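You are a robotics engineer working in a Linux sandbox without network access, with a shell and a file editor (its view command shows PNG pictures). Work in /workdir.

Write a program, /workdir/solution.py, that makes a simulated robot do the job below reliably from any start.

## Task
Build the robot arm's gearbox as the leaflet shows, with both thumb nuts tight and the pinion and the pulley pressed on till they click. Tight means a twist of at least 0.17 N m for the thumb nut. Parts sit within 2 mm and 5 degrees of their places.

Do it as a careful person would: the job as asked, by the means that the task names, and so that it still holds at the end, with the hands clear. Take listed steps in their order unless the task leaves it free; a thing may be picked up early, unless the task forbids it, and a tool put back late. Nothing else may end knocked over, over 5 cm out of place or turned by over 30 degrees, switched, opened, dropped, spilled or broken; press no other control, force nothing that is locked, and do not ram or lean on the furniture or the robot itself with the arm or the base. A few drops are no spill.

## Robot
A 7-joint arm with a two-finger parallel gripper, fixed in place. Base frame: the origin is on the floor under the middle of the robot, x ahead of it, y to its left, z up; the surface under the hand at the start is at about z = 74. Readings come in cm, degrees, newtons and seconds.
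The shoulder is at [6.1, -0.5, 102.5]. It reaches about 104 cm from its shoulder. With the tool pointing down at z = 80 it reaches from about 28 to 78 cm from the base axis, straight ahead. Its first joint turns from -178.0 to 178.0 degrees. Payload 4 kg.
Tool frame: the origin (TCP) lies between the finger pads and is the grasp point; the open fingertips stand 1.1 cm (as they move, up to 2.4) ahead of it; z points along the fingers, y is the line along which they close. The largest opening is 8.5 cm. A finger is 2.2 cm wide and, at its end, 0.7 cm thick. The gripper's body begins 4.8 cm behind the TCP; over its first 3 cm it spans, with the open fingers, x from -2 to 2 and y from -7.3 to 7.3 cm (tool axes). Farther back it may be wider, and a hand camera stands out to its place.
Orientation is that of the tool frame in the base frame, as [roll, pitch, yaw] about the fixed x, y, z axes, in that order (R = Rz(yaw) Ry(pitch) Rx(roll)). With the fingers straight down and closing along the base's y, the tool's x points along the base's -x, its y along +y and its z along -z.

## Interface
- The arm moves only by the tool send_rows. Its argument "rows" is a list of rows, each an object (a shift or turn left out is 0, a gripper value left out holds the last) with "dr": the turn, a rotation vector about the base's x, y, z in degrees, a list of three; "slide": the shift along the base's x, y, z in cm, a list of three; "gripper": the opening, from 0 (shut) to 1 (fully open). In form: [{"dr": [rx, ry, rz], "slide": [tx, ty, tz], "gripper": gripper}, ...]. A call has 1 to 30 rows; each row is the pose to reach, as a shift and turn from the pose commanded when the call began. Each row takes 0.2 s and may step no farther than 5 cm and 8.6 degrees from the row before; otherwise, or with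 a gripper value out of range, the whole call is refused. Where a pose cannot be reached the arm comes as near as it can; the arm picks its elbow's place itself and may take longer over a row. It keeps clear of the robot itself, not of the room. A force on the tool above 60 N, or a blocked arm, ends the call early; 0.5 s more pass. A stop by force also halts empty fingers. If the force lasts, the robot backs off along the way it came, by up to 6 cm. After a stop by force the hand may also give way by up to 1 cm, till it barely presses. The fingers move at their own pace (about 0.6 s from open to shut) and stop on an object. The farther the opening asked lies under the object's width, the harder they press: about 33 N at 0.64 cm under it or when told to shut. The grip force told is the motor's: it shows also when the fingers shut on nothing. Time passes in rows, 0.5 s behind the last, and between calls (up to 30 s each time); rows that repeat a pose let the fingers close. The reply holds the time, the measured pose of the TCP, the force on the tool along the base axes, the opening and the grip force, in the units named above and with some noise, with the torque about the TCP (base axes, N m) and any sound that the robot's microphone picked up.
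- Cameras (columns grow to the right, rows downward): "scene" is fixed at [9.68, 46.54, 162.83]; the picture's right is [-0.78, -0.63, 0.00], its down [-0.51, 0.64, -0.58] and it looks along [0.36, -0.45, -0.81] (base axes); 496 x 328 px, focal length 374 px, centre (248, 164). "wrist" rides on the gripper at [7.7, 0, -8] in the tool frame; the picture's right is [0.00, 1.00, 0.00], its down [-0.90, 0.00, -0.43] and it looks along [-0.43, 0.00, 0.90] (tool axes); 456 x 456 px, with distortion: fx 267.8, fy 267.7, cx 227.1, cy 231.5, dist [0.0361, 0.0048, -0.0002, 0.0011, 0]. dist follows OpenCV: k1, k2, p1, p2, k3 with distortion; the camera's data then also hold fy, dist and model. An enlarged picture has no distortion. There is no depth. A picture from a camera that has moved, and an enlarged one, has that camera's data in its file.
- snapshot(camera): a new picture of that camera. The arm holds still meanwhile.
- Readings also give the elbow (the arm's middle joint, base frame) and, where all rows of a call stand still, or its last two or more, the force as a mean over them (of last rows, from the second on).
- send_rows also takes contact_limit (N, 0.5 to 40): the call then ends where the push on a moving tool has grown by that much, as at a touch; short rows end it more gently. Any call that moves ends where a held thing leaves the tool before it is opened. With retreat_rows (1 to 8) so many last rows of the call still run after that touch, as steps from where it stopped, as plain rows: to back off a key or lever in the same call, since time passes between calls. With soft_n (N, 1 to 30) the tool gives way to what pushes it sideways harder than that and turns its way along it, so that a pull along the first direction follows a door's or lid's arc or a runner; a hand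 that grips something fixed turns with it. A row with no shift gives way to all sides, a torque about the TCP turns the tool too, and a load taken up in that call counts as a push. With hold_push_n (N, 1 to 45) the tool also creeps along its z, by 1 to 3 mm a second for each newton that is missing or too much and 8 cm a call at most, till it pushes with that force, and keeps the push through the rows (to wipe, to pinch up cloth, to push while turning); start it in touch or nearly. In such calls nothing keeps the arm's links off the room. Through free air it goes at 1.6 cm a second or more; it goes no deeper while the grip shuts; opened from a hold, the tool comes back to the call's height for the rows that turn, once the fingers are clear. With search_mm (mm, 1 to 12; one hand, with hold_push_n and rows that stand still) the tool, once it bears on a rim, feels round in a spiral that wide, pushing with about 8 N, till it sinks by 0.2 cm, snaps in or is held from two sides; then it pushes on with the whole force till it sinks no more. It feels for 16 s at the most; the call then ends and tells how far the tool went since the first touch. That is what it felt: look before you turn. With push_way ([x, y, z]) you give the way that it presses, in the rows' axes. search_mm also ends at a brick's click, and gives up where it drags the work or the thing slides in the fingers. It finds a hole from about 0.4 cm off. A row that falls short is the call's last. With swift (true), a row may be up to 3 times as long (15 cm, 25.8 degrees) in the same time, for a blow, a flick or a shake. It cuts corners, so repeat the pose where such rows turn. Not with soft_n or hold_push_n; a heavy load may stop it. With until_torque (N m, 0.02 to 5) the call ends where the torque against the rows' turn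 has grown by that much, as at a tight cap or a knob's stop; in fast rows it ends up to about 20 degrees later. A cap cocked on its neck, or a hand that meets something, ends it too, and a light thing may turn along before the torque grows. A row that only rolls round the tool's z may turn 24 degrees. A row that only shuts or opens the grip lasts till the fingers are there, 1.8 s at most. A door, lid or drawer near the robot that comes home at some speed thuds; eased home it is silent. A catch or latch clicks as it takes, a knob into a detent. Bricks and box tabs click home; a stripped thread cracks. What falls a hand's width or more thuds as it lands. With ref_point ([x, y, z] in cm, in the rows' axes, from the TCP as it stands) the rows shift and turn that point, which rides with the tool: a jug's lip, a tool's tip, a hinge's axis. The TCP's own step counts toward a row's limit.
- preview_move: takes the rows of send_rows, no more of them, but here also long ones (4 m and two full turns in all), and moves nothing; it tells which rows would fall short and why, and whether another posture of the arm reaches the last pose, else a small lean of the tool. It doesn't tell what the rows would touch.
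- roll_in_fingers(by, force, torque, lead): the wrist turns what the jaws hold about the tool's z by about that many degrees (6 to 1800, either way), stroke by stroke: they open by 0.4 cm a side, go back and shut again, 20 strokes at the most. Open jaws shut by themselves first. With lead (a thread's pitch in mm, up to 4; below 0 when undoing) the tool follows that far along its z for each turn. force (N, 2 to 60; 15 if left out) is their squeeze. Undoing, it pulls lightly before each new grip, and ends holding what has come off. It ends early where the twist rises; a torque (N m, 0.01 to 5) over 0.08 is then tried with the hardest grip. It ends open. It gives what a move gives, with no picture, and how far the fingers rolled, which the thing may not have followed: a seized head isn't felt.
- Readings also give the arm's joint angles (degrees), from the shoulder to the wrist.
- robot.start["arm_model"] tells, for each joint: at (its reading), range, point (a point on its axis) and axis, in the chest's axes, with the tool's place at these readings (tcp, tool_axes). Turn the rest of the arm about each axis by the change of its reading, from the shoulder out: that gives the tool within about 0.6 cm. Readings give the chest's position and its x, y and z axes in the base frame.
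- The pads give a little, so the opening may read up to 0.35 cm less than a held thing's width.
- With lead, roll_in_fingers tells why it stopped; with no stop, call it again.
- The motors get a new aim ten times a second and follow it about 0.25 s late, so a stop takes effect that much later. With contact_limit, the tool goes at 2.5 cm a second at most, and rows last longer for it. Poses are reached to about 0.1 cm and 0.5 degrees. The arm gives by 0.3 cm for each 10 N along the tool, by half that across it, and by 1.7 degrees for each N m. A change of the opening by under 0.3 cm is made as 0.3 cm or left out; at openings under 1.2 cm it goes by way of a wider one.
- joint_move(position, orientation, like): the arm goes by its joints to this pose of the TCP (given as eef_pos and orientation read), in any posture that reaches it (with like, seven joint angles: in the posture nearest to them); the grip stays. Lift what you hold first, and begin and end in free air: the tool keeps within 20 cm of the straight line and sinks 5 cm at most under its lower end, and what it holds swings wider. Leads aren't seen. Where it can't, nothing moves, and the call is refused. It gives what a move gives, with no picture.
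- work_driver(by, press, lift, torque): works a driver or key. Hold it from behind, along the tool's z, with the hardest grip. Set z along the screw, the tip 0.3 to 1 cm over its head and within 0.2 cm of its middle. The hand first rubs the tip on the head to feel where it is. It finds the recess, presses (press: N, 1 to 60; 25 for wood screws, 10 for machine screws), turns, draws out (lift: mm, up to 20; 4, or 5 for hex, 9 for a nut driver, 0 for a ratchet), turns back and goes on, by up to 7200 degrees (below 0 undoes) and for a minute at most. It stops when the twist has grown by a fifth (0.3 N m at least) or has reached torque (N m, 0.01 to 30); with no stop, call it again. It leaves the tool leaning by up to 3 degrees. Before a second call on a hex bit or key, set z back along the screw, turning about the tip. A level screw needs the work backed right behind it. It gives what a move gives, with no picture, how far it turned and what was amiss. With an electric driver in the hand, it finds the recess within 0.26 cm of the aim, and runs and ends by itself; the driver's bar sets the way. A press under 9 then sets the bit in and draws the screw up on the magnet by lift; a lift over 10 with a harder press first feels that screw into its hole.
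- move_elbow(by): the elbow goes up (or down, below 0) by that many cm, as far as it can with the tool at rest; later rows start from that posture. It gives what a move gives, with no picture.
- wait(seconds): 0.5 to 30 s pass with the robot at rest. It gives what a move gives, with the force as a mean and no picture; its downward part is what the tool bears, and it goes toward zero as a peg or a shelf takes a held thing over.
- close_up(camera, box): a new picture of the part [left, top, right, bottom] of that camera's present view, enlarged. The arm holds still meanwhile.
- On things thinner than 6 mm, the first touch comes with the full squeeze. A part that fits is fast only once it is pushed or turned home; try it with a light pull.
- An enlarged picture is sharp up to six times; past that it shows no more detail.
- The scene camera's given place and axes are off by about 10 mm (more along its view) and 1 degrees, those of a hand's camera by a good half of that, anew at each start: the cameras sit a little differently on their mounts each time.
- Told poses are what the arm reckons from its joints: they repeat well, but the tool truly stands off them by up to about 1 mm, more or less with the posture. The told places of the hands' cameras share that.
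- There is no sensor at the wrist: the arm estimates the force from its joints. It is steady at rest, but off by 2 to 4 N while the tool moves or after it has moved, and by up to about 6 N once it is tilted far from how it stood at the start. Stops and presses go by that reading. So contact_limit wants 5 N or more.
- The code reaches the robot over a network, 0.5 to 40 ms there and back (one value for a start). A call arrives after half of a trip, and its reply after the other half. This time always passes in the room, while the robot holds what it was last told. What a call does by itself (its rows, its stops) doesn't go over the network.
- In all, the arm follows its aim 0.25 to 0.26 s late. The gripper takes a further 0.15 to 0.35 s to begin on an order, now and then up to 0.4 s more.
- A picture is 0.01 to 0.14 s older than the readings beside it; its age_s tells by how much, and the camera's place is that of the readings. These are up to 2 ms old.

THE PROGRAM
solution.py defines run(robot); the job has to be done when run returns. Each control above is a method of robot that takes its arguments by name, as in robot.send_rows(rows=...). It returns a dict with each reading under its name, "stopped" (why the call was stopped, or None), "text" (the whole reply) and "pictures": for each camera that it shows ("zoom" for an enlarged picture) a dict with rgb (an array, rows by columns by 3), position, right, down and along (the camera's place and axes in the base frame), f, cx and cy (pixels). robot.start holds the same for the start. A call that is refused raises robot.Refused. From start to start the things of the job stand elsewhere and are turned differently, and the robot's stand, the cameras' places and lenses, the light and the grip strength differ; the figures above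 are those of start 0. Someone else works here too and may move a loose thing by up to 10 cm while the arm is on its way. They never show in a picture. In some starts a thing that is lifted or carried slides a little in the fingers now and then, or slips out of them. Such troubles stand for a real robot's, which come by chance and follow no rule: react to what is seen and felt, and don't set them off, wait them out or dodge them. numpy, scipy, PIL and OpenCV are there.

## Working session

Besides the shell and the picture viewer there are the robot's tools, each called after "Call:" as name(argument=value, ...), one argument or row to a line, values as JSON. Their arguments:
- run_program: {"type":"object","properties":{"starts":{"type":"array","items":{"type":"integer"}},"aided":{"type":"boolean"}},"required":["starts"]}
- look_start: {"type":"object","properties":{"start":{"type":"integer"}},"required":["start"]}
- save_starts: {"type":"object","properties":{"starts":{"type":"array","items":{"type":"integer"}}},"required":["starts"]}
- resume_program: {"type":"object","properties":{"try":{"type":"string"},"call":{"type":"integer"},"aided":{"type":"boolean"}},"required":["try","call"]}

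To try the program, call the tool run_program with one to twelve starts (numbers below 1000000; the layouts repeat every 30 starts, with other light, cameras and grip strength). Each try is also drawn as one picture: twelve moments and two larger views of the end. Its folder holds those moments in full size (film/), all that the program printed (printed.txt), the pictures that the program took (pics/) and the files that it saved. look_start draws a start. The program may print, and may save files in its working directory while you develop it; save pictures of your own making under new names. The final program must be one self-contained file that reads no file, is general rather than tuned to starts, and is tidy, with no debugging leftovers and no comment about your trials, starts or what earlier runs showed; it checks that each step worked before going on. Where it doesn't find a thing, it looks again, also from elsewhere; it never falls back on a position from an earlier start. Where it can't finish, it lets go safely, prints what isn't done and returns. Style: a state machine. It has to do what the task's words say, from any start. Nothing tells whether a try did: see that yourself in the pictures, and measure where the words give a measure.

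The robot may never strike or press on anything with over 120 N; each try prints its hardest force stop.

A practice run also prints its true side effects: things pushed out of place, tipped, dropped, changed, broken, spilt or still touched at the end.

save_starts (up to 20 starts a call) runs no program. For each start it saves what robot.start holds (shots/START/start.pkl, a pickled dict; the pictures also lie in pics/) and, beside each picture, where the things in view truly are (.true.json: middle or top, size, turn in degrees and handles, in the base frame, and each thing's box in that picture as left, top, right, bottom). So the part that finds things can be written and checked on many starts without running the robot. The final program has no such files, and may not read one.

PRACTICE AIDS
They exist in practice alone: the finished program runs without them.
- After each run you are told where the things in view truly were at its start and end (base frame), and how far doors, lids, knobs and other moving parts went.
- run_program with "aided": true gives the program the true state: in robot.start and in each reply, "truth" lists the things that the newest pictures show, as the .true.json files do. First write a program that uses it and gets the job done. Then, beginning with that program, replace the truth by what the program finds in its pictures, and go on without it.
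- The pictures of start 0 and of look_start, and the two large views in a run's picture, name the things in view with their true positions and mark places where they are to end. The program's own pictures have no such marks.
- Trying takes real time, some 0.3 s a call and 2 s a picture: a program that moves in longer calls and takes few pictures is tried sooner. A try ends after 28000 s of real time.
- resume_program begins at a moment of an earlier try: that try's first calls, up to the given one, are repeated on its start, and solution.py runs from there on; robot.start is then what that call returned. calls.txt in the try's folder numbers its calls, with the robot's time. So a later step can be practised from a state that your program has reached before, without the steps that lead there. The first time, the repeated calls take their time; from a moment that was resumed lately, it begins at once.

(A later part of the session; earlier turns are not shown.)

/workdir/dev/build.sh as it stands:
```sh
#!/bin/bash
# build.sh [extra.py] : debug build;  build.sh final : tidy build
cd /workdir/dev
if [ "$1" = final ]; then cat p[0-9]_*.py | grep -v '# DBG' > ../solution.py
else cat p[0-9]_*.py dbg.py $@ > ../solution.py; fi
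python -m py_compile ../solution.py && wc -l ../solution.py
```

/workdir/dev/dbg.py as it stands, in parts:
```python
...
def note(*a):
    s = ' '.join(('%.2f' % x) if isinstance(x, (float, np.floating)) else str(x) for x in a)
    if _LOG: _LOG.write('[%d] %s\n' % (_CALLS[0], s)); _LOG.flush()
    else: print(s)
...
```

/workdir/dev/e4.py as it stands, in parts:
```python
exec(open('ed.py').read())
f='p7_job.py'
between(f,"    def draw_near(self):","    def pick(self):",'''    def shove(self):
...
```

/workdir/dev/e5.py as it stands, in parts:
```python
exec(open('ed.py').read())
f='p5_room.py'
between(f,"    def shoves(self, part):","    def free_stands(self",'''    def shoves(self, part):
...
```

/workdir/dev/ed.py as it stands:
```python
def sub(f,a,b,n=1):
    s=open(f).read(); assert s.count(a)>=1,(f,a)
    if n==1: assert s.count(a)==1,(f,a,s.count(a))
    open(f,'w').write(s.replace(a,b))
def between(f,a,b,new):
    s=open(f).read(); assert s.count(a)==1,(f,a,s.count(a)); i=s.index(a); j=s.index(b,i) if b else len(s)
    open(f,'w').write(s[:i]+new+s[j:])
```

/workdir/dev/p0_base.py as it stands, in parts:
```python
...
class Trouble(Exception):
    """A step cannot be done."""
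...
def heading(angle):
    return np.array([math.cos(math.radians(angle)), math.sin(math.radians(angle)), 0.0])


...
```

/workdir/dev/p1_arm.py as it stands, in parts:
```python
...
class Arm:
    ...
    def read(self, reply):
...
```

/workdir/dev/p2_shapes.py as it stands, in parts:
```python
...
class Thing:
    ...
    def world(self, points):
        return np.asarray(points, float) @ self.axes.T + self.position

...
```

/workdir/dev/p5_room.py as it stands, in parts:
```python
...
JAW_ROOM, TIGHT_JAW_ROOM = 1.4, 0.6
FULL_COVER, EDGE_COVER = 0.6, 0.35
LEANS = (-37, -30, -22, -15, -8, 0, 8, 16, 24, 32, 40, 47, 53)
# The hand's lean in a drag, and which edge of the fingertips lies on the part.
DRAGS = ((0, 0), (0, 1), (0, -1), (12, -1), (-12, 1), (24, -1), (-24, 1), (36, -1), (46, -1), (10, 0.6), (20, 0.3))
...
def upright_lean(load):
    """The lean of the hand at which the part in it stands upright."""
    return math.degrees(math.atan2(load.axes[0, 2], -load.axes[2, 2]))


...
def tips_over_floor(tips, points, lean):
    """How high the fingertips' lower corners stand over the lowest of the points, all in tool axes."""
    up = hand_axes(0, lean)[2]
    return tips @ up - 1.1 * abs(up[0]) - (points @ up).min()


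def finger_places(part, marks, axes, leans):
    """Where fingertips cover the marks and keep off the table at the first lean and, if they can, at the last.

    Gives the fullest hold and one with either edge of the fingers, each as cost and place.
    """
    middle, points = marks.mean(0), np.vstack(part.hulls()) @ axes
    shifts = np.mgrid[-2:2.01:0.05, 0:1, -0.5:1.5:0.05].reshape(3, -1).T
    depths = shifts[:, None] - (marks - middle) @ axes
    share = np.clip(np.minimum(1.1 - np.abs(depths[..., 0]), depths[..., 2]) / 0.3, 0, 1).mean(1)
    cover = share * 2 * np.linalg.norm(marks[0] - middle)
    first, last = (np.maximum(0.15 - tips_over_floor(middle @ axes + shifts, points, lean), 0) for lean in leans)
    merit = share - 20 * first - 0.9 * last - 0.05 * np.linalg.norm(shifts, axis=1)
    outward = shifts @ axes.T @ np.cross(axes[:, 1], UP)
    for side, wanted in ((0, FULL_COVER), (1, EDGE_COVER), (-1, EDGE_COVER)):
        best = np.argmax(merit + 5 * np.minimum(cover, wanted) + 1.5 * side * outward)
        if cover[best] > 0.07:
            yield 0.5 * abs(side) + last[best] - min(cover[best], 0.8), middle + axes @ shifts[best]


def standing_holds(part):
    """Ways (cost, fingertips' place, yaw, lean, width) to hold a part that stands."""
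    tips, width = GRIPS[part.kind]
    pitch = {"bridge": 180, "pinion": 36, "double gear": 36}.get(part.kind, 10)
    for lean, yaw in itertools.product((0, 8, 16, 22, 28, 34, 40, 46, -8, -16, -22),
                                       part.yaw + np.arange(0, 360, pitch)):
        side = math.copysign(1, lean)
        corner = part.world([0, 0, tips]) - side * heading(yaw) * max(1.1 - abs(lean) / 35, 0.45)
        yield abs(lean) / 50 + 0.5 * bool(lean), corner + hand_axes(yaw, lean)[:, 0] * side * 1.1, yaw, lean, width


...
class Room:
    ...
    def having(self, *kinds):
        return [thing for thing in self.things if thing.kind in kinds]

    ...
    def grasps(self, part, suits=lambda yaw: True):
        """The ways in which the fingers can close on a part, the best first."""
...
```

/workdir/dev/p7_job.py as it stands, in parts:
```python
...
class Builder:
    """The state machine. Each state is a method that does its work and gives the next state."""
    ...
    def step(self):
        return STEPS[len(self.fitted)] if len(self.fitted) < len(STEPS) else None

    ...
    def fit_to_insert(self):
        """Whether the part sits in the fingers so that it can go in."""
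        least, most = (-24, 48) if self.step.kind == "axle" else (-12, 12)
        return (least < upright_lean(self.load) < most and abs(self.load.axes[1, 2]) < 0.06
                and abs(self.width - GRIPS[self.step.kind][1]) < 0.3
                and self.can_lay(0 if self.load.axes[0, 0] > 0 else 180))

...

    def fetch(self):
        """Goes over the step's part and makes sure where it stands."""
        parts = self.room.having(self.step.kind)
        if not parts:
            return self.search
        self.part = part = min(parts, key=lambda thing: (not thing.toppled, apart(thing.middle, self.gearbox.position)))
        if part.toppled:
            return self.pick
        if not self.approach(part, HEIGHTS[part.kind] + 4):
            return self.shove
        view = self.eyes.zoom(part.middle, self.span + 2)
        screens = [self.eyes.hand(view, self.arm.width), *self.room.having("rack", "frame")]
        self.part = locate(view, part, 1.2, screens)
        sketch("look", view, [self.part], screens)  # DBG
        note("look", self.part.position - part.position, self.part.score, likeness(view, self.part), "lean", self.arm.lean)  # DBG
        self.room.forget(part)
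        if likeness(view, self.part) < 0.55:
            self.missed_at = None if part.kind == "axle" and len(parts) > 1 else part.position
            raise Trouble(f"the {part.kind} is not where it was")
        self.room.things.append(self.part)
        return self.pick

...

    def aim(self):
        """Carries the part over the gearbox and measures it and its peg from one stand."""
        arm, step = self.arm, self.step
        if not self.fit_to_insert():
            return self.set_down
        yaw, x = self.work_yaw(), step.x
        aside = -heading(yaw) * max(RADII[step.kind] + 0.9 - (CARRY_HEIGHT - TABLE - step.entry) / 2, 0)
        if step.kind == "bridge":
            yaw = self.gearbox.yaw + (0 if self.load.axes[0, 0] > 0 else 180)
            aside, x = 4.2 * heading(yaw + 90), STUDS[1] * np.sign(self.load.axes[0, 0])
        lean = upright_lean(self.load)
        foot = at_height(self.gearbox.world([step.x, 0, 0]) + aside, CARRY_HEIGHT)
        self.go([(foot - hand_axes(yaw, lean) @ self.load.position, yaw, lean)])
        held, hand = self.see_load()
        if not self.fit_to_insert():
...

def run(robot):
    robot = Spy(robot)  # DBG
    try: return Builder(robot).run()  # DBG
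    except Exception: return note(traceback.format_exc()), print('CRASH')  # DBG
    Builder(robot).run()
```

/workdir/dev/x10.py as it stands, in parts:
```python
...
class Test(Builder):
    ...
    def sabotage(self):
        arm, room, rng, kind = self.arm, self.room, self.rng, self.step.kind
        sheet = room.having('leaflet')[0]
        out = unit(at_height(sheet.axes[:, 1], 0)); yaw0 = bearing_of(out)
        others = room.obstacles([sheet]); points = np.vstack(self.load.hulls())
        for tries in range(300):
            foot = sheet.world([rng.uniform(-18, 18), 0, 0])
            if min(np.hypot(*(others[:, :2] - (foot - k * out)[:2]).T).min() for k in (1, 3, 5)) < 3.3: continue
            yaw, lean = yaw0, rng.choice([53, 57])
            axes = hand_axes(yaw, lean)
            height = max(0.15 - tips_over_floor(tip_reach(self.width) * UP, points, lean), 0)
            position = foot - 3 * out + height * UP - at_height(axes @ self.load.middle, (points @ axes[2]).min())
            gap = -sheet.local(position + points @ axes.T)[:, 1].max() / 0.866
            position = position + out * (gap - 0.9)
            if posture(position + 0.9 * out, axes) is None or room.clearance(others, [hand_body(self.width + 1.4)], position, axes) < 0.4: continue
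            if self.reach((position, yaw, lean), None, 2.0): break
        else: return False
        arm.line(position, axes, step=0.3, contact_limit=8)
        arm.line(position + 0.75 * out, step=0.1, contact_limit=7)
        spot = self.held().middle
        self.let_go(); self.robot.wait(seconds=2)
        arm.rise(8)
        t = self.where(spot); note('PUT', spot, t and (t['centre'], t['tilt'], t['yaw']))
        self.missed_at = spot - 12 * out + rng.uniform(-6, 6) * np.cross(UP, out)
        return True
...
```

```bash
cd /workdir/dev; python - <<'EOF'
exec(open('ed.py').read())
sub('p5_room.py','''    """Ways (cost, fingertips' place, yaw, lean, width) to hold a part that stands."""
''','''    """Ways (cost, fingertips' place, yaw, lean, width) to hold a part that stands.

    Leaning fingers would barely cover the flat bearing at its usual grip, so they take it at its foot.
    """
''')
sub('p5_room.py','''        side = math.copysign(1, lean)
        corner = part.world([0, 0, tips]) - side * heading(yaw) * max(1.1 - abs(lean) / 35, 0.45)
''','''        side, height = math.copysign(1, lean), OFF_TABLE if lean and part.kind == "bearing" else tips
        corner = part.world([0, 0, height]) - side * heading(yaw) * max(1.1 - abs(lean) / 35, 0.45)
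''')
sub('p5_room.py','''FULL_COVER, EDGE_COVER = 0.6, 0.35
''','''FULL_COVER, EDGE_COVER = 0.6, 0.35
OFF_TABLE = 0.15
''')
sub('p5_room.py','np.maximum(0.15 - tips_over_floor(middle @ axes + shifts, points, lean), 0) for lean in leans)',
    'np.maximum(OFF_TABLE - tips_over_floor(middle @ axes + shifts, points, lean), 0) for lean in leans)')
sub('p5_room.py','height = max(0.15 - tips_over_floor(','height = max(OFF_TABLE - tips_over_floor(')
sub('p7_job.py','''        least, most = (-24, 48) if self.step.kind == "axle" else (-12, 12)
''','''        least, most = {"axle": (-24, 48), "bearing": (-6, 6)}.get(self.step.kind, (-12, 12))
''')
s=open('x10.py').read()
s=s.replace("yaw, lean = yaw0, rng.choice([53, 57])","yaw, lean = yaw0, rng.choice([36, 40] if tries < 100 else [32, 36])")
s=s.replace('''    def aim(self):
        if not self.fit_to_insert(): return self.set_down
        if self.phase == 0:
            self.phase = 1
            if self.sabotage(): self.setbacks = 0; raise Trouble('sabotage')
            note('NO SABOTAGE')
''','''    def fetch(self):
        global TILTED
        part = self.room.having(self.step.kind)
        TILTED = self.phase == 0
        if TILTED and part and not self.room.grasps(part[0]): TILTED = False
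        return Builder.fetch(self)
    def aim(self):
        global TILTED
        TILTED = False
        if self.phase == 0:
            if upright_lean(self.load) > -12:
                self.tries = getattr(self, 'tries', 0) + 1
                if self.tries % 3: return self.set_down
            self.phase = 1; self.tries = 0
            if self.sabotage(): self.setbacks = 0; raise Trouble('sabotage')
            note('NO SABOTAGE')
        if not self.fit_to_insert(): return self.set_down
''')
s=s.replace('''def run(robot):''','''TILTED = False; _holds = standing_holds
def standing_holds(part):
    return (h for h in _holds(part) if not TILTED or h[3] == -22)
def run(robot):''')
open('x10.py','w').write(s)
EOF
awk 'length>120' p5_room.py; ./build.sh x10.py
```

```text
2319 ../solution.py
```

Call:
run_program(
  starts=[21,12,27,9],
  aided=true,
)

```text
start 21: the program ran to its end; ended at 1182 s after 623 calls; force stops 0; side effects: none; picture: runs/044_start21/film.png
truly, at the start (base frame, cm): gearbox frame middle [57.5, 3.0, 80.0], turned -90.0 degrees; steel axle middle [49.6, -16.5, 77.3], turned -107.0 degrees; steel axle middle [48.3, -20.7, 77.3], turned -107.0 degrees; steel axle middle [47.0, -24.9, 77.3], turned -107.0 degrees; double gear middle [47.1, -5.3, 75.1], turned -86.0 degrees; double gear middle [49.7, 33.4, 75.1], turned 125.0 degrees; output gear middle [36.1, 26.6, 76.0], turned 43.0 degrees; short spacer middle [67.1, -16.0, 74.6], turned 45.0 degrees; short spacer middle [65.8, -20.9, 74.6], turned 120.0 degrees; long spacer middle [71.0, -6.8, 75.2], turned 149.0 degrees; pillar middle [65.4, -5.0, 75.8], turned -23.0 degrees; pillar middle [73.1, -23.4, 75.8], turned -162.0 degrees; gearbox bridge middle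 [69.4, 10.1, 74.5], turned 84.0 degrees; ball bearing middle [81.1, 32.9, 74.5], turned -82.0 degrees; motor pinion middle [74.4, 26.9, 74.7], turned -127.0 degrees; thumb nut middle [74.4, -28.0, 74.7], turned -25.0 degrees
truly, at the end (base frame, cm): gearbox frame middle [57.5, 3.0, 80.0], turned -90.0 degrees; steel axle middle [49.6, -16.5, 77.3], turned -107.0 degrees; steel axle middle [48.3, -20.7, 77.3], turned -107.0 degrees; steel axle middle [47.0, -24.9, 77.3], turned -107.0 degrees; double gear middle [47.1, -5.3, 75.1], turned -86.0 degrees; double gear middle [49.7, 33.4, 75.1], turned 125.0 degrees; output gear middle [81.5, 16.2, 77.2], turned -4.0 degrees; short spacer middle [67.1, -16.0, 74.6], turned 45.0 degrees; short spacer middle [65.8, -20.9, 74.6], turned 120.0 degrees; long spacer middle [71.0, -6.8, 75.2], turned 149.0 degrees; pillar middle [65.4, -5.0, 75.8], turned -23.0 degrees; pillar middle [73.1, -23.4, 75.8], turned -162.0 degrees; gearbox bridge middle [69.4, 10.1, 74.5], turned 84.0 degrees; ball bearing middle [83.3, 21.4, 75.7], turned 92.0 degrees; motor pinion middle [60.4, 34.0, 74.7], turned -112.0 degrees; thumb nut middle [74.4, -28.0, 74.7], turned -25.0 degrees
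bearing: sabotage
bearing: the bearing is nowhere to be seen
pulley: sabotage
output gear: sabotage
output gear: the output gear is nowhere to be seen
pinion: sabotage
Not done: pinion, axle 1, axle 2, axle 3, gear on axle 1, spacer on axle 2, spacer on axle 3, gear on axle 2, spacer on axle 1, output gear, pillar 1, pillar 2, bridge, thumb nut 1, thumb nut 2, bearing, pulley

start 12: the program ran to its end; ended at 1131 s after 712 calls; force stops 0; side effects: none; picture: runs/044_start12/film.png
truly, at the start (base frame, cm): gearbox frame middle [55.1, 5.2, 80.0], turned 176.0 degrees; steel axle middle [49.3, -11.1, 77.3], turned -76.0 degrees; steel axle middle [50.4, -15.4, 77.3], turned -76.0 degrees; steel axle middle [51.5, -19.7, 77.3], turned -76.0 degrees; double gear middle [49.1, 37.1, 75.1], turned -49.0 degrees; double gear middle [49.4, 15.4, 75.1], turned -1.0 degrees; output gear middle [73.1, 6.5, 76.0], turned -165.0 degrees; short spacer middle [42.3, -20.1, 74.6], turned -153.0 degrees; short spacer middle [64.4, -13.4, 74.6], turned -72.0 degrees; long spacer middle [64.8, -3.4, 75.2], turned 170.0 degrees; pillar middle [70.9, -3.3, 75.8], turned 108.0 degrees; pillar middle [65.0, -23.3, 75.8], turned 54.0 degrees; gearbox bridge middle [69.1, 18.0, 74.5], turned 0.0 degrees; ball bearing middle [76.6, 32.9, 74.5], turned 3.0 degrees; motor pinion middle [55.3, 23.4, 74.7], turned -36.0 degrees; thumb nut middle [64.0, -18.4, 74.7], turned -136.0 degrees
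truly, at the end (base frame, cm): gearbox frame middle [55.1, 5.2, 80.0], turned 176.0 degrees; steel axle middle [49.3, -11.1, 77.3], turned -76.0 degrees; steel axle middle [50.4, -15.4, 77.3], turned -76.0 degrees; steel axle middle [51.5, -19.7, 77.3], turned -76.0 degrees; double gear middle [49.1, 37.1, 75.1], turned -49.0 degrees; double gear middle [49.4, 15.4, 75.1], turned -1.0 degrees; output gear middle [43.4, 27.1, 76.0], turned 118.0 degrees; short spacer middle [42.3, -20.1, 74.6], turned -153.0 degrees; short spacer middle [64.4, -13.4, 74.6], turned -72.0 degrees; long spacer middle [64.8, -3.4, 75.2], turned 170.0 degrees; pillar middle [70.9, -3.3, 75.8], turned 108.0 degrees; pillar middle [65.0, -23.3, 75.8], turned 54.0 degrees; gearbox bridge middle [69.1, 18.0, 74.5], turned 0.0 degrees; ball bearing middle [82.3, 27.7, 75.7], turned -126.0 degrees; motor pinion middle [54.7, 25.9, 74.7], turned -45.0 degrees; thumb nut middle [64.0, -18.4, 74.7], turned -136.0 degrees
bearing: sabotage
bearing: the fingers could not get round the bearing
bearing: the fingers could not get round the bearing
bearing: the fingers met something at the bearing
bearing: the fingers could not get round the bearing
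pulley: sabotage
output gear: sabotage
pinion: sabotage
pinion: the pinion is not where it was
Not done: pinion, axle 1, axle 2, axle 3, gear on axle 1, spacer on axle 2, spacer on axle 3, gear on axle 2, spacer on axle 1, output gear, pillar 1, pillar 2, bridge, thumb nut 1, thumb nut 2, bearing, pulley

start 27: the program ran to its end; ended at 1511 s after 806 calls; force stops 0; side effects: none; picture: runs/044_start27/film.png
truly, at the start (base frame, cm): gearbox frame middle [57.5, 3.0, 80.0], turned -90.0 degrees; steel axle middle [52.6, -13.5, 77.3], turned -89.0 degrees; steel axle middle [52.7, -17.9, 77.3], turned -89.0 degrees; steel axle middle [52.7, -22.3, 77.3], turned -89.0 degrees; double gear middle [46.5, 7.6, 75.1], turned -99.0 degrees; double gear middle [53.7, 30.5, 75.1], turned -91.0 degrees; output gear middle [82.5, 29.3, 76.0], turned 153.0 degrees; short spacer middle [67.3, -13.2, 74.6], turned 55.0 degrees; short spacer middle [64.1, -24.0, 74.6], turned 40.0 degrees; long spacer middle [47.8, -2.6, 75.2], turned -166.0 degrees; pillar middle [72.5, -22.9, 75.8], turned -107.0 degrees; pillar middle [68.6, -1.8, 75.8], turned -14.0 degrees; gearbox bridge middle [75.1, -2.5, 74.5], turned 87.0 degrees; ball bearing middle [71.5, 19.1, 74.5], turned 35.0 degrees; motor pinion middle [40.4, 13.8, 74.7], turned 80.0 degrees; thumb nut middle [59.3, -26.7, 74.7], turned 31.0 degrees
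truly, at the end (base frame, cm): gearbox frame middle [57.5, 3.0, 80.0], turned -90.0 degrees; steel axle middle [52.6, -13.5, 77.3], turned -89.0 degrees; steel axle middle [52.7, -17.9, 77.3], turned -89.0 degrees; steel axle middle [52.7, -22.3, 77.3], turned -89.0 degrees; double gear middle [46.5, 7.6, 75.1], turned -99.0 degrees; double gear middle [53.7, 30.5, 75.1], turned -91.0 degrees; output gear middle [81.3, -16.2, 77.2], turned -27.0 degrees; short spacer middle [67.3, -13.2, 74.6], turned 55.0 degrees; short spacer middle [64.1, -24.0, 74.6], turned 40.0 degrees; long spacer middle [47.8, -2.6, 75.2], turned -166.0 degrees; pillar middle [72.5, -22.9, 75.8], turned -107.0 degrees; pillar middle [68.6, -1.8, 75.8], turned -14.0 degrees; gearbox bridge middle [75.1, -2.5, 74.5], turned 87.0 degrees; ball bearing middle [83.4, -18.2, 75.7], turned 97.0 degrees; motor pinion middle [59.1, 23.6, 74.7], turned 59.0 degrees; thumb nut middle [59.3, -26.7, 74.7], turned 31.0 degrees
bearing: sabotage
bearing: the fingers could not get round the bearing
bearing: the bearing is nowhere to be seen
pulley: sabotage
output gear: sabotage
output gear: the output gear is nowhere to be seen
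pinion: sabotage
Not done: pinion, axle 1, axle 2, axle 3, gear on axle 1, spacer on axle 2, spacer on axle 3, gear on axle 2, spacer on axle 1, output gear, pillar 1, pillar 2, bridge, thumb nut 1, thumb nut 2, bearing, pulley

start 9: the program ran to its end; ended at 537 s after 311 calls; force stops 0; side effects: none; picture: runs/044_start9/film.png
truly, at the start (base frame, cm): gearbox frame middle [52.5, 13.0, 80.0], turned -90.0 degrees; steel axle middle [49.2, -6.2, 77.3], turned -94.0 degrees; steel axle middle [48.9, -10.6, 77.3], turned -94.0 degrees; steel axle middle [48.6, -15.0, 77.3], turned -94.0 degrees; double gear middle [51.3, 32.5, 75.1], turned 86.0 degrees; double gear middle [39.3, 11.2, 75.1], turned 119.0 degrees; output gear middle [63.4, 46.2, 76.0], turned -144.0 degrees; short spacer middle [37.3, -9.5, 74.6], turned 145.0 degrees; short spacer middle [44.7, 4.8, 74.6], turned 74.0 degrees; long spacer middle [60.6, -0.2, 75.2], turned 166.0 degrees; pillar middle [66.1, -1.1, 75.8], turned 20.0 degrees; pillar middle [73.4, 6.8, 75.8], turned -1.0 degrees; gearbox bridge middle [64.2, 14.5, 74.5], turned -92.0 degrees; ball bearing middle [66.5, 39.0, 74.5], turned -4.0 degrees; motor pinion middle [47.8, 41.3, 74.7], turned -39.0 degrees; thumb nut middle [77.9, -11.8, 74.7], turned 168.0 degrees
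truly, at the end (base frame, cm): gearbox frame middle [52.5, 13.0, 80.0], turned -90.0 degrees; steel axle middle [49.2, -6.2, 77.3], turned -94.0 degrees; steel axle middle [48.9, -10.6, 77.3], turned -94.0 degrees; steel axle middle [48.6, -15.0, 77.3], turned -94.0 degrees; double gear middle [51.3, 32.5, 75.1], turned 86.0 degrees; double gear middle [39.3, 11.2, 75.1], turned 119.0 degrees; output gear middle [69.5, -8.8, 76.0], turned -141.0 degrees; short spacer middle [37.3, -9.5, 74.6], turned 145.0 degrees; short spacer middle [44.7, 4.8, 74.6], turned 74.0 degrees; long spacer middle [60.6, -0.2, 75.2], turned 166.0 degrees; pillar middle [66.1, -1.1, 75.8], turned 20.0 degrees; pillar middle [73.4, 6.8, 75.8], turned -1.0 degrees; gearbox bridge middle [64.2, 14.5, 74.5], turned -92.0 degrees; ball bearing middle [45.5, 50.5, 74.5], turned 13.0 degrees; motor pinion middle [55.1, 41.3, 74.7], turned 75.0 degrees; thumb nut middle [77.9, -11.8, 74.7], turned 168.0 degrees
bearing: stopped in row 5: the held thing left the tool; the commanded pose is now the measured one
pulley: sabotage
output gear: sabotage
pinion: sabotage
Not done: pinion, axle 1, axle 2, axle 3, gear on axle 1, spacer on axle 2, spacer on axle 3, gear on axle 2, spacer on axle 1, output gear, pillar 1, pillar 2, bridge, thumb nut 1, thumb nut 2, bearing, pulley
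```

```bash
cd /workdir/runs; for s in 21 12 27 9; do echo == $s; sed -n '/STOCK/,$p' 044_start$s/log.txt | grep -E "PUT|RECOVERED|GAVEUP|TROUBLE|changed \[a| exam |grasp |shove |SABOT| grip " | grep -vE "exam .* -0\.[0-9]+ T" | sed -E 's/np.float64//g; s/laying.*//; s/Grasp\(cost=\(([-0-9.]{5})[0-9]*\)/\1/' | cut -c1-190 | head -64; done
```

```text
== 21
[71] grasp 0.595, station=(array([80.77, 32.92, 76.76]), (180.0733884830237), -22), width=3.47, opening=4.87) 
[74] grip 3.48 [0.85 0.03 2.72] 0.83
[85] PUT [82.22 21.26 75.81] ([82.4, 21.4, 75.7], 56, 91.0)
[85] TROUBLE sabotage None T [([82.4, 21.4, 75.7], 56)]
[95] exam [57.12 52.34 74.54] 0.16 0.33 T [([82.4, 21.4, 75.7], 56)]
[102] exam [82.21 21.36 74.46] 0.31 0.34 T [([82.4, 21.4, 75.7], 56)]
[109] exam [69.89 14.73 74.46] 0.12 0.34 T [([82.4, 21.4, 75.7], 56)]
[121] exam [56.81 68.51 75.75] 88.63 0.34 T [([82.4, 21.4, 75.7], 56)]
[128] exam [83.95 44.52 75.73] 88.81 0.54 T [([82.4, 21.4, 75.7], 56)]
[138] exam [69.94 14.68 74.45] 0.37 0.35 T [([82.4, 21.4, 75.7], 56)]
[145] exam [67.76 10.59 75.4 ] 60.34 0.26 T [([82.4, 21.4, 75.7], 56)]
[152] exam [59.28 13.24 76.35] 87.33 0.40 T [([82.4, 21.4, 75.7], 56)]
[159] exam [70.63  1.35 75.66] 89.99 0.14 T [([82.4, 21.4, 75.7], 56)]
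[166] exam [60.57  3.09 77.94] 83.62 0.47 T [([82.4, 21.4, 75.7], 56)]
[173] exam [60.53 -2.23 77.86] 82.41 0.52 T [([82.4, 21.4, 75.7], 56)]
[183] exam [ 22.99 -16.35  75.48] 70.77 0.29 T [([82.4, 21.4, 75.7], 56)]
[198] exam [18.63 17.36 75.74] 89.68 0.17 T [([82.4, 21.4, 75.7], 56)]
[209] exam [61.08 67.48 75.75] 89.95 0.16 T [([82.4, 21.4, 75.7], 56)]
[213] changed [array([81.92, 21.56, 75.  ]), array([84.35, 21.47, 75.  ])]
[219] exam [81.96 21.07 75.74] 89.03 0.34 T [([82.4, 21.4, 75.7], 56)]
[221] changed [array([82.7 , 21.44, 75.  ])]
[236] exam [ 69.82 -56.46  74.24] 84.74 0.15 T [([82.4, 21.4, 75.7], 56)]
[266] exam [59.61 -7.14 76.13] 86.34 0.40 T [([82.4, 21.4, 75.7], 56)]
[273] exam [ 46.1  -20.66  77.48] 89.80 0.29 T [([82.4, 21.4, 75.7], 56)]
[280] exam [ 45.83 -22.61  77.54] 88.61 0.27 T [([82.4, 21.4, 75.7], 56)]
[280] TROUBLE the bearing is nowhere to be seen None T [([82.4, 21.4, 75.7], 56)]
[281] GAVEUP bearing T [([82.4, 21.4, 75.7], 56)]
[285] grasp -0.55, station=(array([46.42, 22.5 , 76.81]), (29.93641705280936), -22), width=3.36, opening=4.76) 
[288] grip 3.35 [0.74 0.02 2.73] 0.67
[298] PUT [81.81 19.09 75.83] None
[298] TROUBLE sabotage None T []
[308] exam [81.78 19.37 75.75] 58.49 0.93 T []
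[310] grasp -0.79, station=(array([80.15, 19.48, 76.95]), 356.2909297974818, 32), width=3.36, opening=4.76) 
[313] grip 3.35 [1.05 0.02 2.46] 0.62
[324] grasp -1.48, station=(array([59.02, 23.62, 76.56]), (19.697531748640074), 0), width=3.36, opening=4.76) 
[327] grip 3.31 [0.08 0.02 2.52] 0.68
[329] RECOVERED pulley 2 T []
[340] grasp -0.54, station=(array([36.3 , 26.91, 78.01]), (45.38948813136247), -22), width=1.64, opening=3.04) 
[343] grip 1.68 [1.23 0.03 3.74] 0.37
[353] PUT [80.98 16.02 77.27] ([81.5, 16.2, 77.2], 49, -4.0)
[353] TROUBLE sabotage None T [([81.5, 16.2, 77.2], 49)]
[390] exam [61.85 61.   74.14] 83.27 0.35 T [([81.5, 16.2, 77.2], 49)]
[464] exam [55.53 60.33 78.01] 93.84 0.44 T [([81.5, 16.2, 77.2], 49)]
[468] changed [array([93.16, 21.31, 75.  ]), array([92.65, 11.37, 75.  ]), array([95.71, 10.75, 75.  ])]
[471] changed [array([92.14, 26.71, 75.  ]), array([94.86,  7.6 , 75.  ]), array([91.25, 15.86, 75.  ])]
[477] exam [91.52 24.61 76.54] 88.65 0.20 T [([81.5, 16.2, 77.2], 49)]
[483] exam [89.51 13.77 76.56] 88.53 0.08 T [([81.5, 16.2, 77.2], 49)]
[488] changed [array([81.78,  9.6 , 75.  ]), array([86.24,  8.57, 75.  ]), array([89.93,  7.22, 75.  ])]
[494] exam [82.47 12.59 79.03] 81.57 0.21 T [([81.5, 16.2, 77.2], 49)]
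[507] exam [91.65  5.53 76.56] 89.87 0.16 T [([81.5, 16.2, 77.2], 49)]
[561] TROUBLE the output gear is nowhere to be seen None T [([81.5, 16.2, 77.2], 49)]
[562] GAVEUP output gear T [([81.5, 16.2, 77.2], 49)]
[566] grasp -0.21, station=(array([74.25, 27.09, 76.94]), (124.66505303280304), -22), width=2.27, opening=3.67) 
[569] grip 2.24 [0.6  0.01 2.89] 0.47
[580] PUT [81.93 24.41 75.3 ] ([82.0, 24.8, 75.3], 60, 98.0)
[580] TROUBLE sabotage None T [([82.0, 24.8, 75.3], 60)]
[593] exam [81.94 24.78 75.32] 61.46 0.92 T [([82.0, 24.8, 75.3], 60)]
[595] grasp -0.39, station=(array([80.32, 25.11, 76.68]), 348.64337605102304, 40), width=2.25, opening=3.65) 
[598] grip 2.37 [0.68 0.02 2.7 ] 0.44
[610] grasp -1.49, station=(array([60.33, 33.92, 76.7 ]), (31.195866584409835), 0), width=2.27, opening=3.67) 
[613] grip 2.24 [-0.    0.02  2.66] 0.45
[615] RECOVERED pinion 2 T [([60.3, 33.9, 77.7], 0)]
== 12
[71] grasp -0.14, station=(array([76.27, 33.08, 76.74]), (149.58064400800964), -22), width=3.47, opening=4.87) 
[74] grip 3.44 [0.77 0.03 2.73] 0.86
[85] PUT [81.27 27.47 75.71] ([81.5, 27.6, 75.6], 54, -129.0)
[85] TROUBLE sabotage None T [([81.5, 27.6, 75.6], 54)]
[95] exam [84.81 49.41 75.77] 88.96 0.83 T [([81.5, 27.6, 75.6], 54)]
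[95] -- shove bearing
[95] TROUBLE the fingers could not get round the bearing None T [([81.5, 27.6, 75.6], 54)]
[105] exam [57.28 57.04 74.45] 0.13 0.32 T [([81.5, 27.6, 75.6], 54)]
[111] exam [84.17 49.36 75.94] 89.90 0.55 T [([81.5, 27.6, 75.6], 54)]
[117] exam [61.09 67.87 79.58] 77.07 0.30 T [([81.5, 27.6, 75.6], 54)]
[138] exam [ 22.93 -14.39  75.67] 75.14 0.06 T [([81.5, 27.6, 75.6], 54)]
[152] exam [21.93 18.01 74.73] 66.57 0.24 T [([81.5, 27.6, 75.6], 54)]
[155] changed [array([80.22, 28.65, 75.  ])]
[162] exam [81.33 27.57 74.56] 0.25 0.37 T [([81.5, 27.6, 75.6], 54)]
[175] exam [81.24 27.57 74.48] 0.11 0.34 T [([81.5, 27.6, 75.6], 54)]
[175] changed [array([81.69, 27.53, 75.  ])]
[179] changed [array([81.55, 27.47, 75.  ])]
[229] exam [65.71  5.14 77.51] 80.24 0.53 T [([81.5, 27.6, 75.6], 54)]
[236] exam [60.51  7.68 86.07] 78.98 0.14 T [([81.5, 27.6, 75.6], 54)]
[243] exam [55.08  8.45 78.19] 86.63 0.33 T [([81.5, 27.6, 75.6], 54)]
[250] exam [44.91  7.19 78.97] 71.18 0.18 T [([81.5, 27.6, 75.6], 54)]
[257] exam [60.31 16.25 75.28] 63.80 0.15 T [([81.5, 27.6, 75.6], 54)]
[264] exam [65.14 16.2  75.24] 60.55 0.26 T [([81.5, 27.6, 75.6], 54)]
[271] exam [73.72 18.16 74.5 ] 0.03 0.35 T [([81.5, 27.6, 75.6], 54)]
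[277] exam [73.77 18.06 74.48] 0.36 0.42 T [([81.5, 27.6, 75.6], 54)]
[285] exam [ 53.09 -19.17  74.07] 74.70 0.35 T [([81.5, 27.6, 75.6], 54)]
[292] exam [ 51.33 -11.71  74.57] 78.39 0.22 T [([81.5, 27.6, 75.6], 54)]
[292] -- shove bearing
[292] TROUBLE the fingers could not get round the bearing None T [([81.5, 27.6, 75.6], 54)]
[301] exam [57.29 57.07 74.49] 0.25 0.32 T [([81.5, 27.6, 75.6], 54)]
[311] exam [84.77 49.43 75.75] 88.70 0.80 T [([81.5, 27.6, 75.6], 54)]
[313] grasp 1.828, station=(array([81.84, 49.44, 76.7 ]), -0.09559457726837195, 53), width=(1.0), opening=(2.4)) 
[314] TROUBLE the fingers met something at the bearing stopped in row 10: the force on the tool changed by as much as was asked; the commanded pose now lies on the row's line, as far along a
[325] exam [57.27 57.06 74.44] 0.56 0.33 T [([81.5, 27.6, 75.6], 54)]
[333] exam [61.09 67.84 79.53] 77.98 0.31 T [([81.5, 27.6, 75.6], 54)]
[355] exam [ 22.65 -14.52  75.68] 89.53 0.05 T [([81.5, 27.6, 75.6], 54)]
[368] exam [21.84 18.72 74.94] 66.42 0.32 T [([81.5, 27.6, 75.6], 54)]
[371] changed [array([80. , 28.9, 75. ])]
[378] exam [81.33 27.55 74.59] 0.29 0.37 T [([81.5, 27.6, 75.6], 54)]
[391] exam [81.26 27.61 74.45] 0.32 0.35 T [([81.5, 27.6, 75.6], 54)]
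[391] changed [array([81.61, 27.67, 75.  ])]
[395] changed [array([81.64, 27.51, 75.  ])]
[410] exam [ 70.08 -51.36  73.58] 87.95 0.03 T [([81.5, 27.6, 75.6], 54)]
[444] exam [65.59  5.4  76.41] 78.01 0.57 T [([81.5, 27.6, 75.6], 54)]
[452] exam [60.22  7.71 86.13] 79.58 0.15 T [([81.5, 27.6, 75.6], 54)]
[459] exam [55.45  8.55 79.13] 77.74 0.19 T [([81.5, 27.6, 75.6], 54)]
[466] exam [45.01  7.08 79.16] 69.41 0.19 T [([81.5, 27.6, 75.6], 54)]
[473] exam [60.48 19.49 75.43] 62.81 0.13 T [([81.5, 27.6, 75.6], 54)]
[480] exam [64.9  16.24 75.33] 60.62 0.27 T [([81.5, 27.6, 75.6], 54)]
[487] exam [73.74 18.09 74.5 ] 0.36 0.35 T [([81.5, 27.6, 75.6], 54)]
[493] exam [73.67 17.95 74.44] 0.57 0.39 T [([81.5, 27.6, 75.6], 54)]
[501] exam [ 53.14 -18.91  74.55] 74.86 0.31 T [([81.5, 27.6, 75.6], 54)]
[508] exam [ 51.33 -11.74  74.56] 78.01 0.21 T [([81.5, 27.6, 75.6], 54)]
[508] -- shove bearing
[508] TROUBLE the fingers could not get round the bearing None T [([81.5, 27.6, 75.6], 54)]
[509] GAVEUP bearing T [([81.5, 27.6, 75.6], 54)]
[514] grasp -0.44, station=(array([61.79, 26.57, 76.87]), (59.01276990229396), -22), width=3.36, opening=4.76) 
[517] grip 3.31 [0.79 0.03 2.76] 0.71
[527] PUT [81.04 26.8  75.89] None
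[527] TROUBLE sabotage None T []
[538] exam [80.84 27.07 75.81] 52.39 0.65 T []
[541] grasp -0.95, station=(array([79.21, 27.03, 77.01]), 1.3826000663723335, 32), width=3.36, opening=4.76) 
[544] grip 3.37 [1.03 0.04 2.52] 0.32
[556] grasp -1.49, station=(array([62.57, 30.1 , 76.61]), (27.672155962115305), 0), width=3.36, opening=4.76) 
== 27
[68] grasp -0.30, station=(array([71.62, 18.87, 76.76]), (300.31732919573693), -22), width=3.47, opening=4.87) 
[71] grip 3.47 [0.82 0.01 2.57] 0.83
[82] PUT [ 82.22 -18.31  75.79] ([82.4, -18.2, 75.7], 53, 94.0)
[82] TROUBLE sabotage None T [([82.4, -18.2, 75.7], 53)]
[93] exam [ 82.16 -18.23  74.51] 0.12 0.39 T [([82.4, -18.2, 75.7], 53)]
[109] exam [ 78.99 -58.33  79.13] 82.66 0.20 T [([82.4, -18.2, 75.7], 53)]
[117] exam [ 76.77 -11.21  75.71] 89.87 0.17 T [([82.4, -18.2, 75.7], 53)]
[124] exam [73.57 -1.57 76.11] 72.10 0.31 T [([82.4, -18.2, 75.7], 53)]
[132] exam [ 54.83 -22.06  74.19] 79.09 0.08 T [([82.4, -18.2, 75.7], 53)]
[139] exam [ 50.81 -17.16  77.58] 87.86 0.12 T [([82.4, -18.2, 75.7], 53)]
[147] exam [59.19 -7.57 76.91] 79.33 0.41 T [([82.4, -18.2, 75.7], 53)]
[154] exam [75.26  2.23 74.46] 0.39 0.37 T [([82.4, -18.2, 75.7], 53)]
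[162] exam [60.61  3.74 76.81] 73.78 0.52 T [([82.4, -18.2, 75.7], 53)]
[178] exam [19.48 18.38 77.06] 85.62 0.20 T [([82.4, -18.2, 75.7], 53)]
[189] exam [59.06 68.55 77.64] 88.47 0.36 T [([82.4, -18.2, 75.7], 53)]
[195] exam [56.84 52.01 74.47] 0.57 0.31 T [([82.4, -18.2, 75.7], 53)]
[201] exam [61.6  62.89 75.77] 89.61 0.26 T [([82.4, -18.2, 75.7], 53)]
[209] changed [array([ 82.91, -18.25,  75.  ])]
[213] changed [array([ 82.53, -18.23,  75.  ])]
[234] exam [21.95 30.09 74.27] 64.56 0.08 T [([82.4, -18.2, 75.7], 53)]
[250] exam [62.57 70.7  74.58] 83.06 0.01 T [([82.4, -18.2, 75.7], 53)]
[257] exam [91.56 19.72 75.76] 87.88 0.78 T [([82.4, -18.2, 75.7], 53)]
[257] -- shove bearing
[257] TROUBLE the fingers could not get round the bearing None T [([82.4, -18.2, 75.7], 53)]
[269] exam [56.83 51.97 74.48] 0.09 0.32 T [([82.4, -18.2, 75.7], 53)]
[275] exam [88.71 17.55 75.75] 87.68 0.36 T [([82.4, -18.2, 75.7], 53)]
[282] exam [83.92 44.51 75.75] 88.78 0.51 T [([82.4, -18.2, 75.7], 53)]
[292] exam [73.42  3.01 75.83] 87.68 0.34 T [([82.4, -18.2, 75.7], 53)]
[307] exam [19.63 18.2  77.24] 85.72 0.19 T [([82.4, -18.2, 75.7], 53)]
[318] exam [58.97 68.47 77.85] 89.82 0.37 T [([82.4, -18.2, 75.7], 53)]
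[324] exam [61.67 62.72 75.76] 89.88 0.24 T [([82.4, -18.2, 75.7], 53)]
[332] changed [array([ 82.91, -18.26,  75.  ])]
[338] exam [ 82.14 -18.22  74.54] 0.07 0.35 T [([82.4, -18.2, 75.7], 53)]
[342] changed [array([ 81.66, -18.33,  75.  ]), array([ 84.3 , -18.18,  75.  ])]
[364] exam [21.92 29.66 74.32] 64.12 0.08 T [([82.4, -18.2, 75.7], 53)]
[391] exam [59.27 13.92 76.65] 80.00 0.26 T [([82.4, -18.2, 75.7], 53)]
[398] exam [60.33  2.92 75.85] 73.70 0.56 T [([82.4, -18.2, 75.7], 53)]
[406] exam [60.37 -2.19 76.08] 73.61 0.52 T [([82.4, -18.2, 75.7], 53)]
[413] exam [59.11 -7.5  76.55] 77.96 0.38 T [([82.4, -18.2, 75.7], 53)]
[421] exam [ 75.72 -11.92  75.7 ] 60.00 0.26 T [([82.4, -18.2, 75.7], 53)]
[428] exam [73.52 -1.79 76.08] 72.26 0.31 T [([82.4, -18.2, 75.7], 53)]
[435] exam [75.3   2.24 74.42] 0.29 0.36 T [([82.4, -18.2, 75.7], 53)]
[443] exam [ 54.96 -22.02  74.25] 83.12 0.08 T [([82.4, -18.2, 75.7], 53)]
[450] exam [ 54.83 -13.64  74.91] 89.74 0.12 T [([82.4, -18.2, 75.7], 53)]
[450] TROUBLE the bearing is nowhere to be seen None T [([82.4, -18.2, 75.7], 53)]
[451] GAVEUP bearing T [([82.4, -18.2, 75.7], 53)]
[456] grasp -0.26, station=(array([74.19, 12.78, 76.83]), (99.92639679629573), -22), width=3.36, opening=4.76) 
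[459] grip 3.33 [0.7  0.01 2.77] 0.62
[469] PUT [81.48 14.8  75.82] None
[469] TROUBLE sabotage None T []
[479] exam [81.56 14.82 75.83] 53.97 0.93 T []
[481] grasp -0.75, station=(array([80.12, 14.77, 77.24]), 1.8162448052965772, 24), width=3.36, opening=4.76) 
[484] grip 3.33 [1.07 0.   2.53] 0.65
[496] grasp -1.48, station=(array([67.65, 17.67, 76.59]), (12.214731231111685), 0), width=3.36, opening=4.76) 
[499] grip 3.37 [-0.    0.02  2.66] 0.60
[501] RECOVERED pulley 2 T []
[513] grasp -0.06, station=(array([82.19, 29.38, 77.97]), (170.22201156495083), -22), width=1.64, opening=3.04) 
[516] grip 1.63 [ 1.17 -0.    3.75] 0.32
[527] PUT [ 81.22 -16.22  77.22] ([81.3, -16.2, 77.2], 57, -27.0)
[527] TROUBLE sabotage None T [([81.3, -16.2, 77.2], 57)]
[628] exam [49.14 -2.37 76.55] 90.03 0.05 T [([81.3, -16.2, 77.2], 57)]
[639] exam [55.41 60.04 76.6 ] 89.59 0.49 T [([81.3, -16.2, 77.2], 57)]
[643] changed [array([82.28,  1.61, 75.  ])]
[656] exam [56.68 59.13 76.57] 90.22 0.48 T [([81.3, -16.2, 77.2], 57)]
== 9
[68] grasp -0.23, station=(array([66.39, 39.32, 76.74]), (131.0135199734556), -22), width=3.47, opening=4.87) 
[71] grip 3.48 [0.67 0.07 2.75] 0.89
[73] TROUBLE stopped in row 5: the held thing left the tool; the commanded pose is now the measured one stopped in row 5: the held thing left the tool; the commanded pose is now the measured
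[85] exam [64.54 37.17 74.58] 0.27 1.00 T [([64.5, 37.1, 74.5], 0)]
[89] grasp -1.48, station=(array([64.54, 37.14, 76.83]), (35.70121681610178), 0), width=3.47, opening=4.87) 
[92] grip 3.48 [-0.06  0.08  2.78] 0.87
[94] RECOVERED bearing 1 T [([64.5, 37.1, 77.5], 0)]
[104] grasp -0.31, station=(array([66.65, 30.35, 76.8 ]), (99.97660256817115), -22), width=3.36, opening=4.76) 
[107] grip 3.32 [0.72 0.07 2.74] 0.70
[118] PUT [77.98 24.12 75.84] None
[118] TROUBLE sabotage None T []
[142] exam [78.1  24.07 75.8 ] 56.87 0.95 T []
[144] grasp -0.55, station=(array([76.65, 24.02, 77.21]), 2.087496380805561, 24), width=3.36, opening=4.76) 
[147] grip 3.32 [1.02 0.08 2.48] 0.64
[156] grasp -1.49, station=(array([41.39, 29.68, 76.58]), (38.458665295453784), 0), width=3.36, opening=4.76) 
[159] grip 3.32 [-0.07  0.07  2.53] 0.68
[161] RECOVERED pulley 2 T []
[172] grasp -0.21, station=(array([63.17, 46.42, 78.01]), (142.98579694544316), -22), width=1.64, opening=3.04) 
[175] grip 1.61 [1.04 0.08 3.78] 0.38
[186] PUT [77.   14.59 77.22] ([77.1, 14.7, 77.2], 57, 79.0)
[186] TROUBLE sabotage None T [([77.1, 14.7, 77.2], 57)]
[223] exam [77.13 14.78 77.28] 57.18 0.94 T [([77.1, 14.7, 77.2], 57)]
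[225] grasp -0.33, station=(array([77.01, 14.79, 77.71]), 357.3885189025988, 24), width=5.03, opening=6.43) 
[228] grip 5.13 [1.03 0.06 2.06] 0.35
[239] grasp -1.42, station=(array([69.48, -8.86, 77.74]), (-30.816293845653746), 0), width=1.64, opening=3.04) 
[242] grip 1.65 [-0.05  0.08  3.74] 0.40
[244] RECOVERED output gear 2 T [([69.4, -8.8, 79.0], 0)]
[254] grasp -0.51, station=(array([48.12, 41.52, 76.94]), (32.55336165711943), -22), width=2.27, opening=3.67) 
[257] grip 2.24 [0.75 0.07 2.9 ] 0.45
[267] PUT [77.86 29.64 75.39] ([77.9, 30.1, 75.3], 60, -80.0)
[267] TROUBLE sabotage None T [([77.9, 30.1, 75.3], 60)]
[279] exam [77.92 30.08 75.32] 61.23 0.85 T [([77.9, 30.1, 75.3], 60)]
[282] grasp 0.140, station=(array([75.52, 30.52, 76.67]), 349.6305359677548, 40), width=2.25, opening=3.65) 
[285] grip 2.35 [1.2  0.07 3.27] 0.42
[298] grasp -1.49, station=(array([55.03, 41.26, 76.7 ]), (40.67969129379496), 0), width=2.27, opening=3.67) 
[301] grip 2.29 [-0.07  0.07  2.71] 0.48
[303] RECOVERED pinion 2 T [([55.0, 41.3, 77.8], 0)]
```

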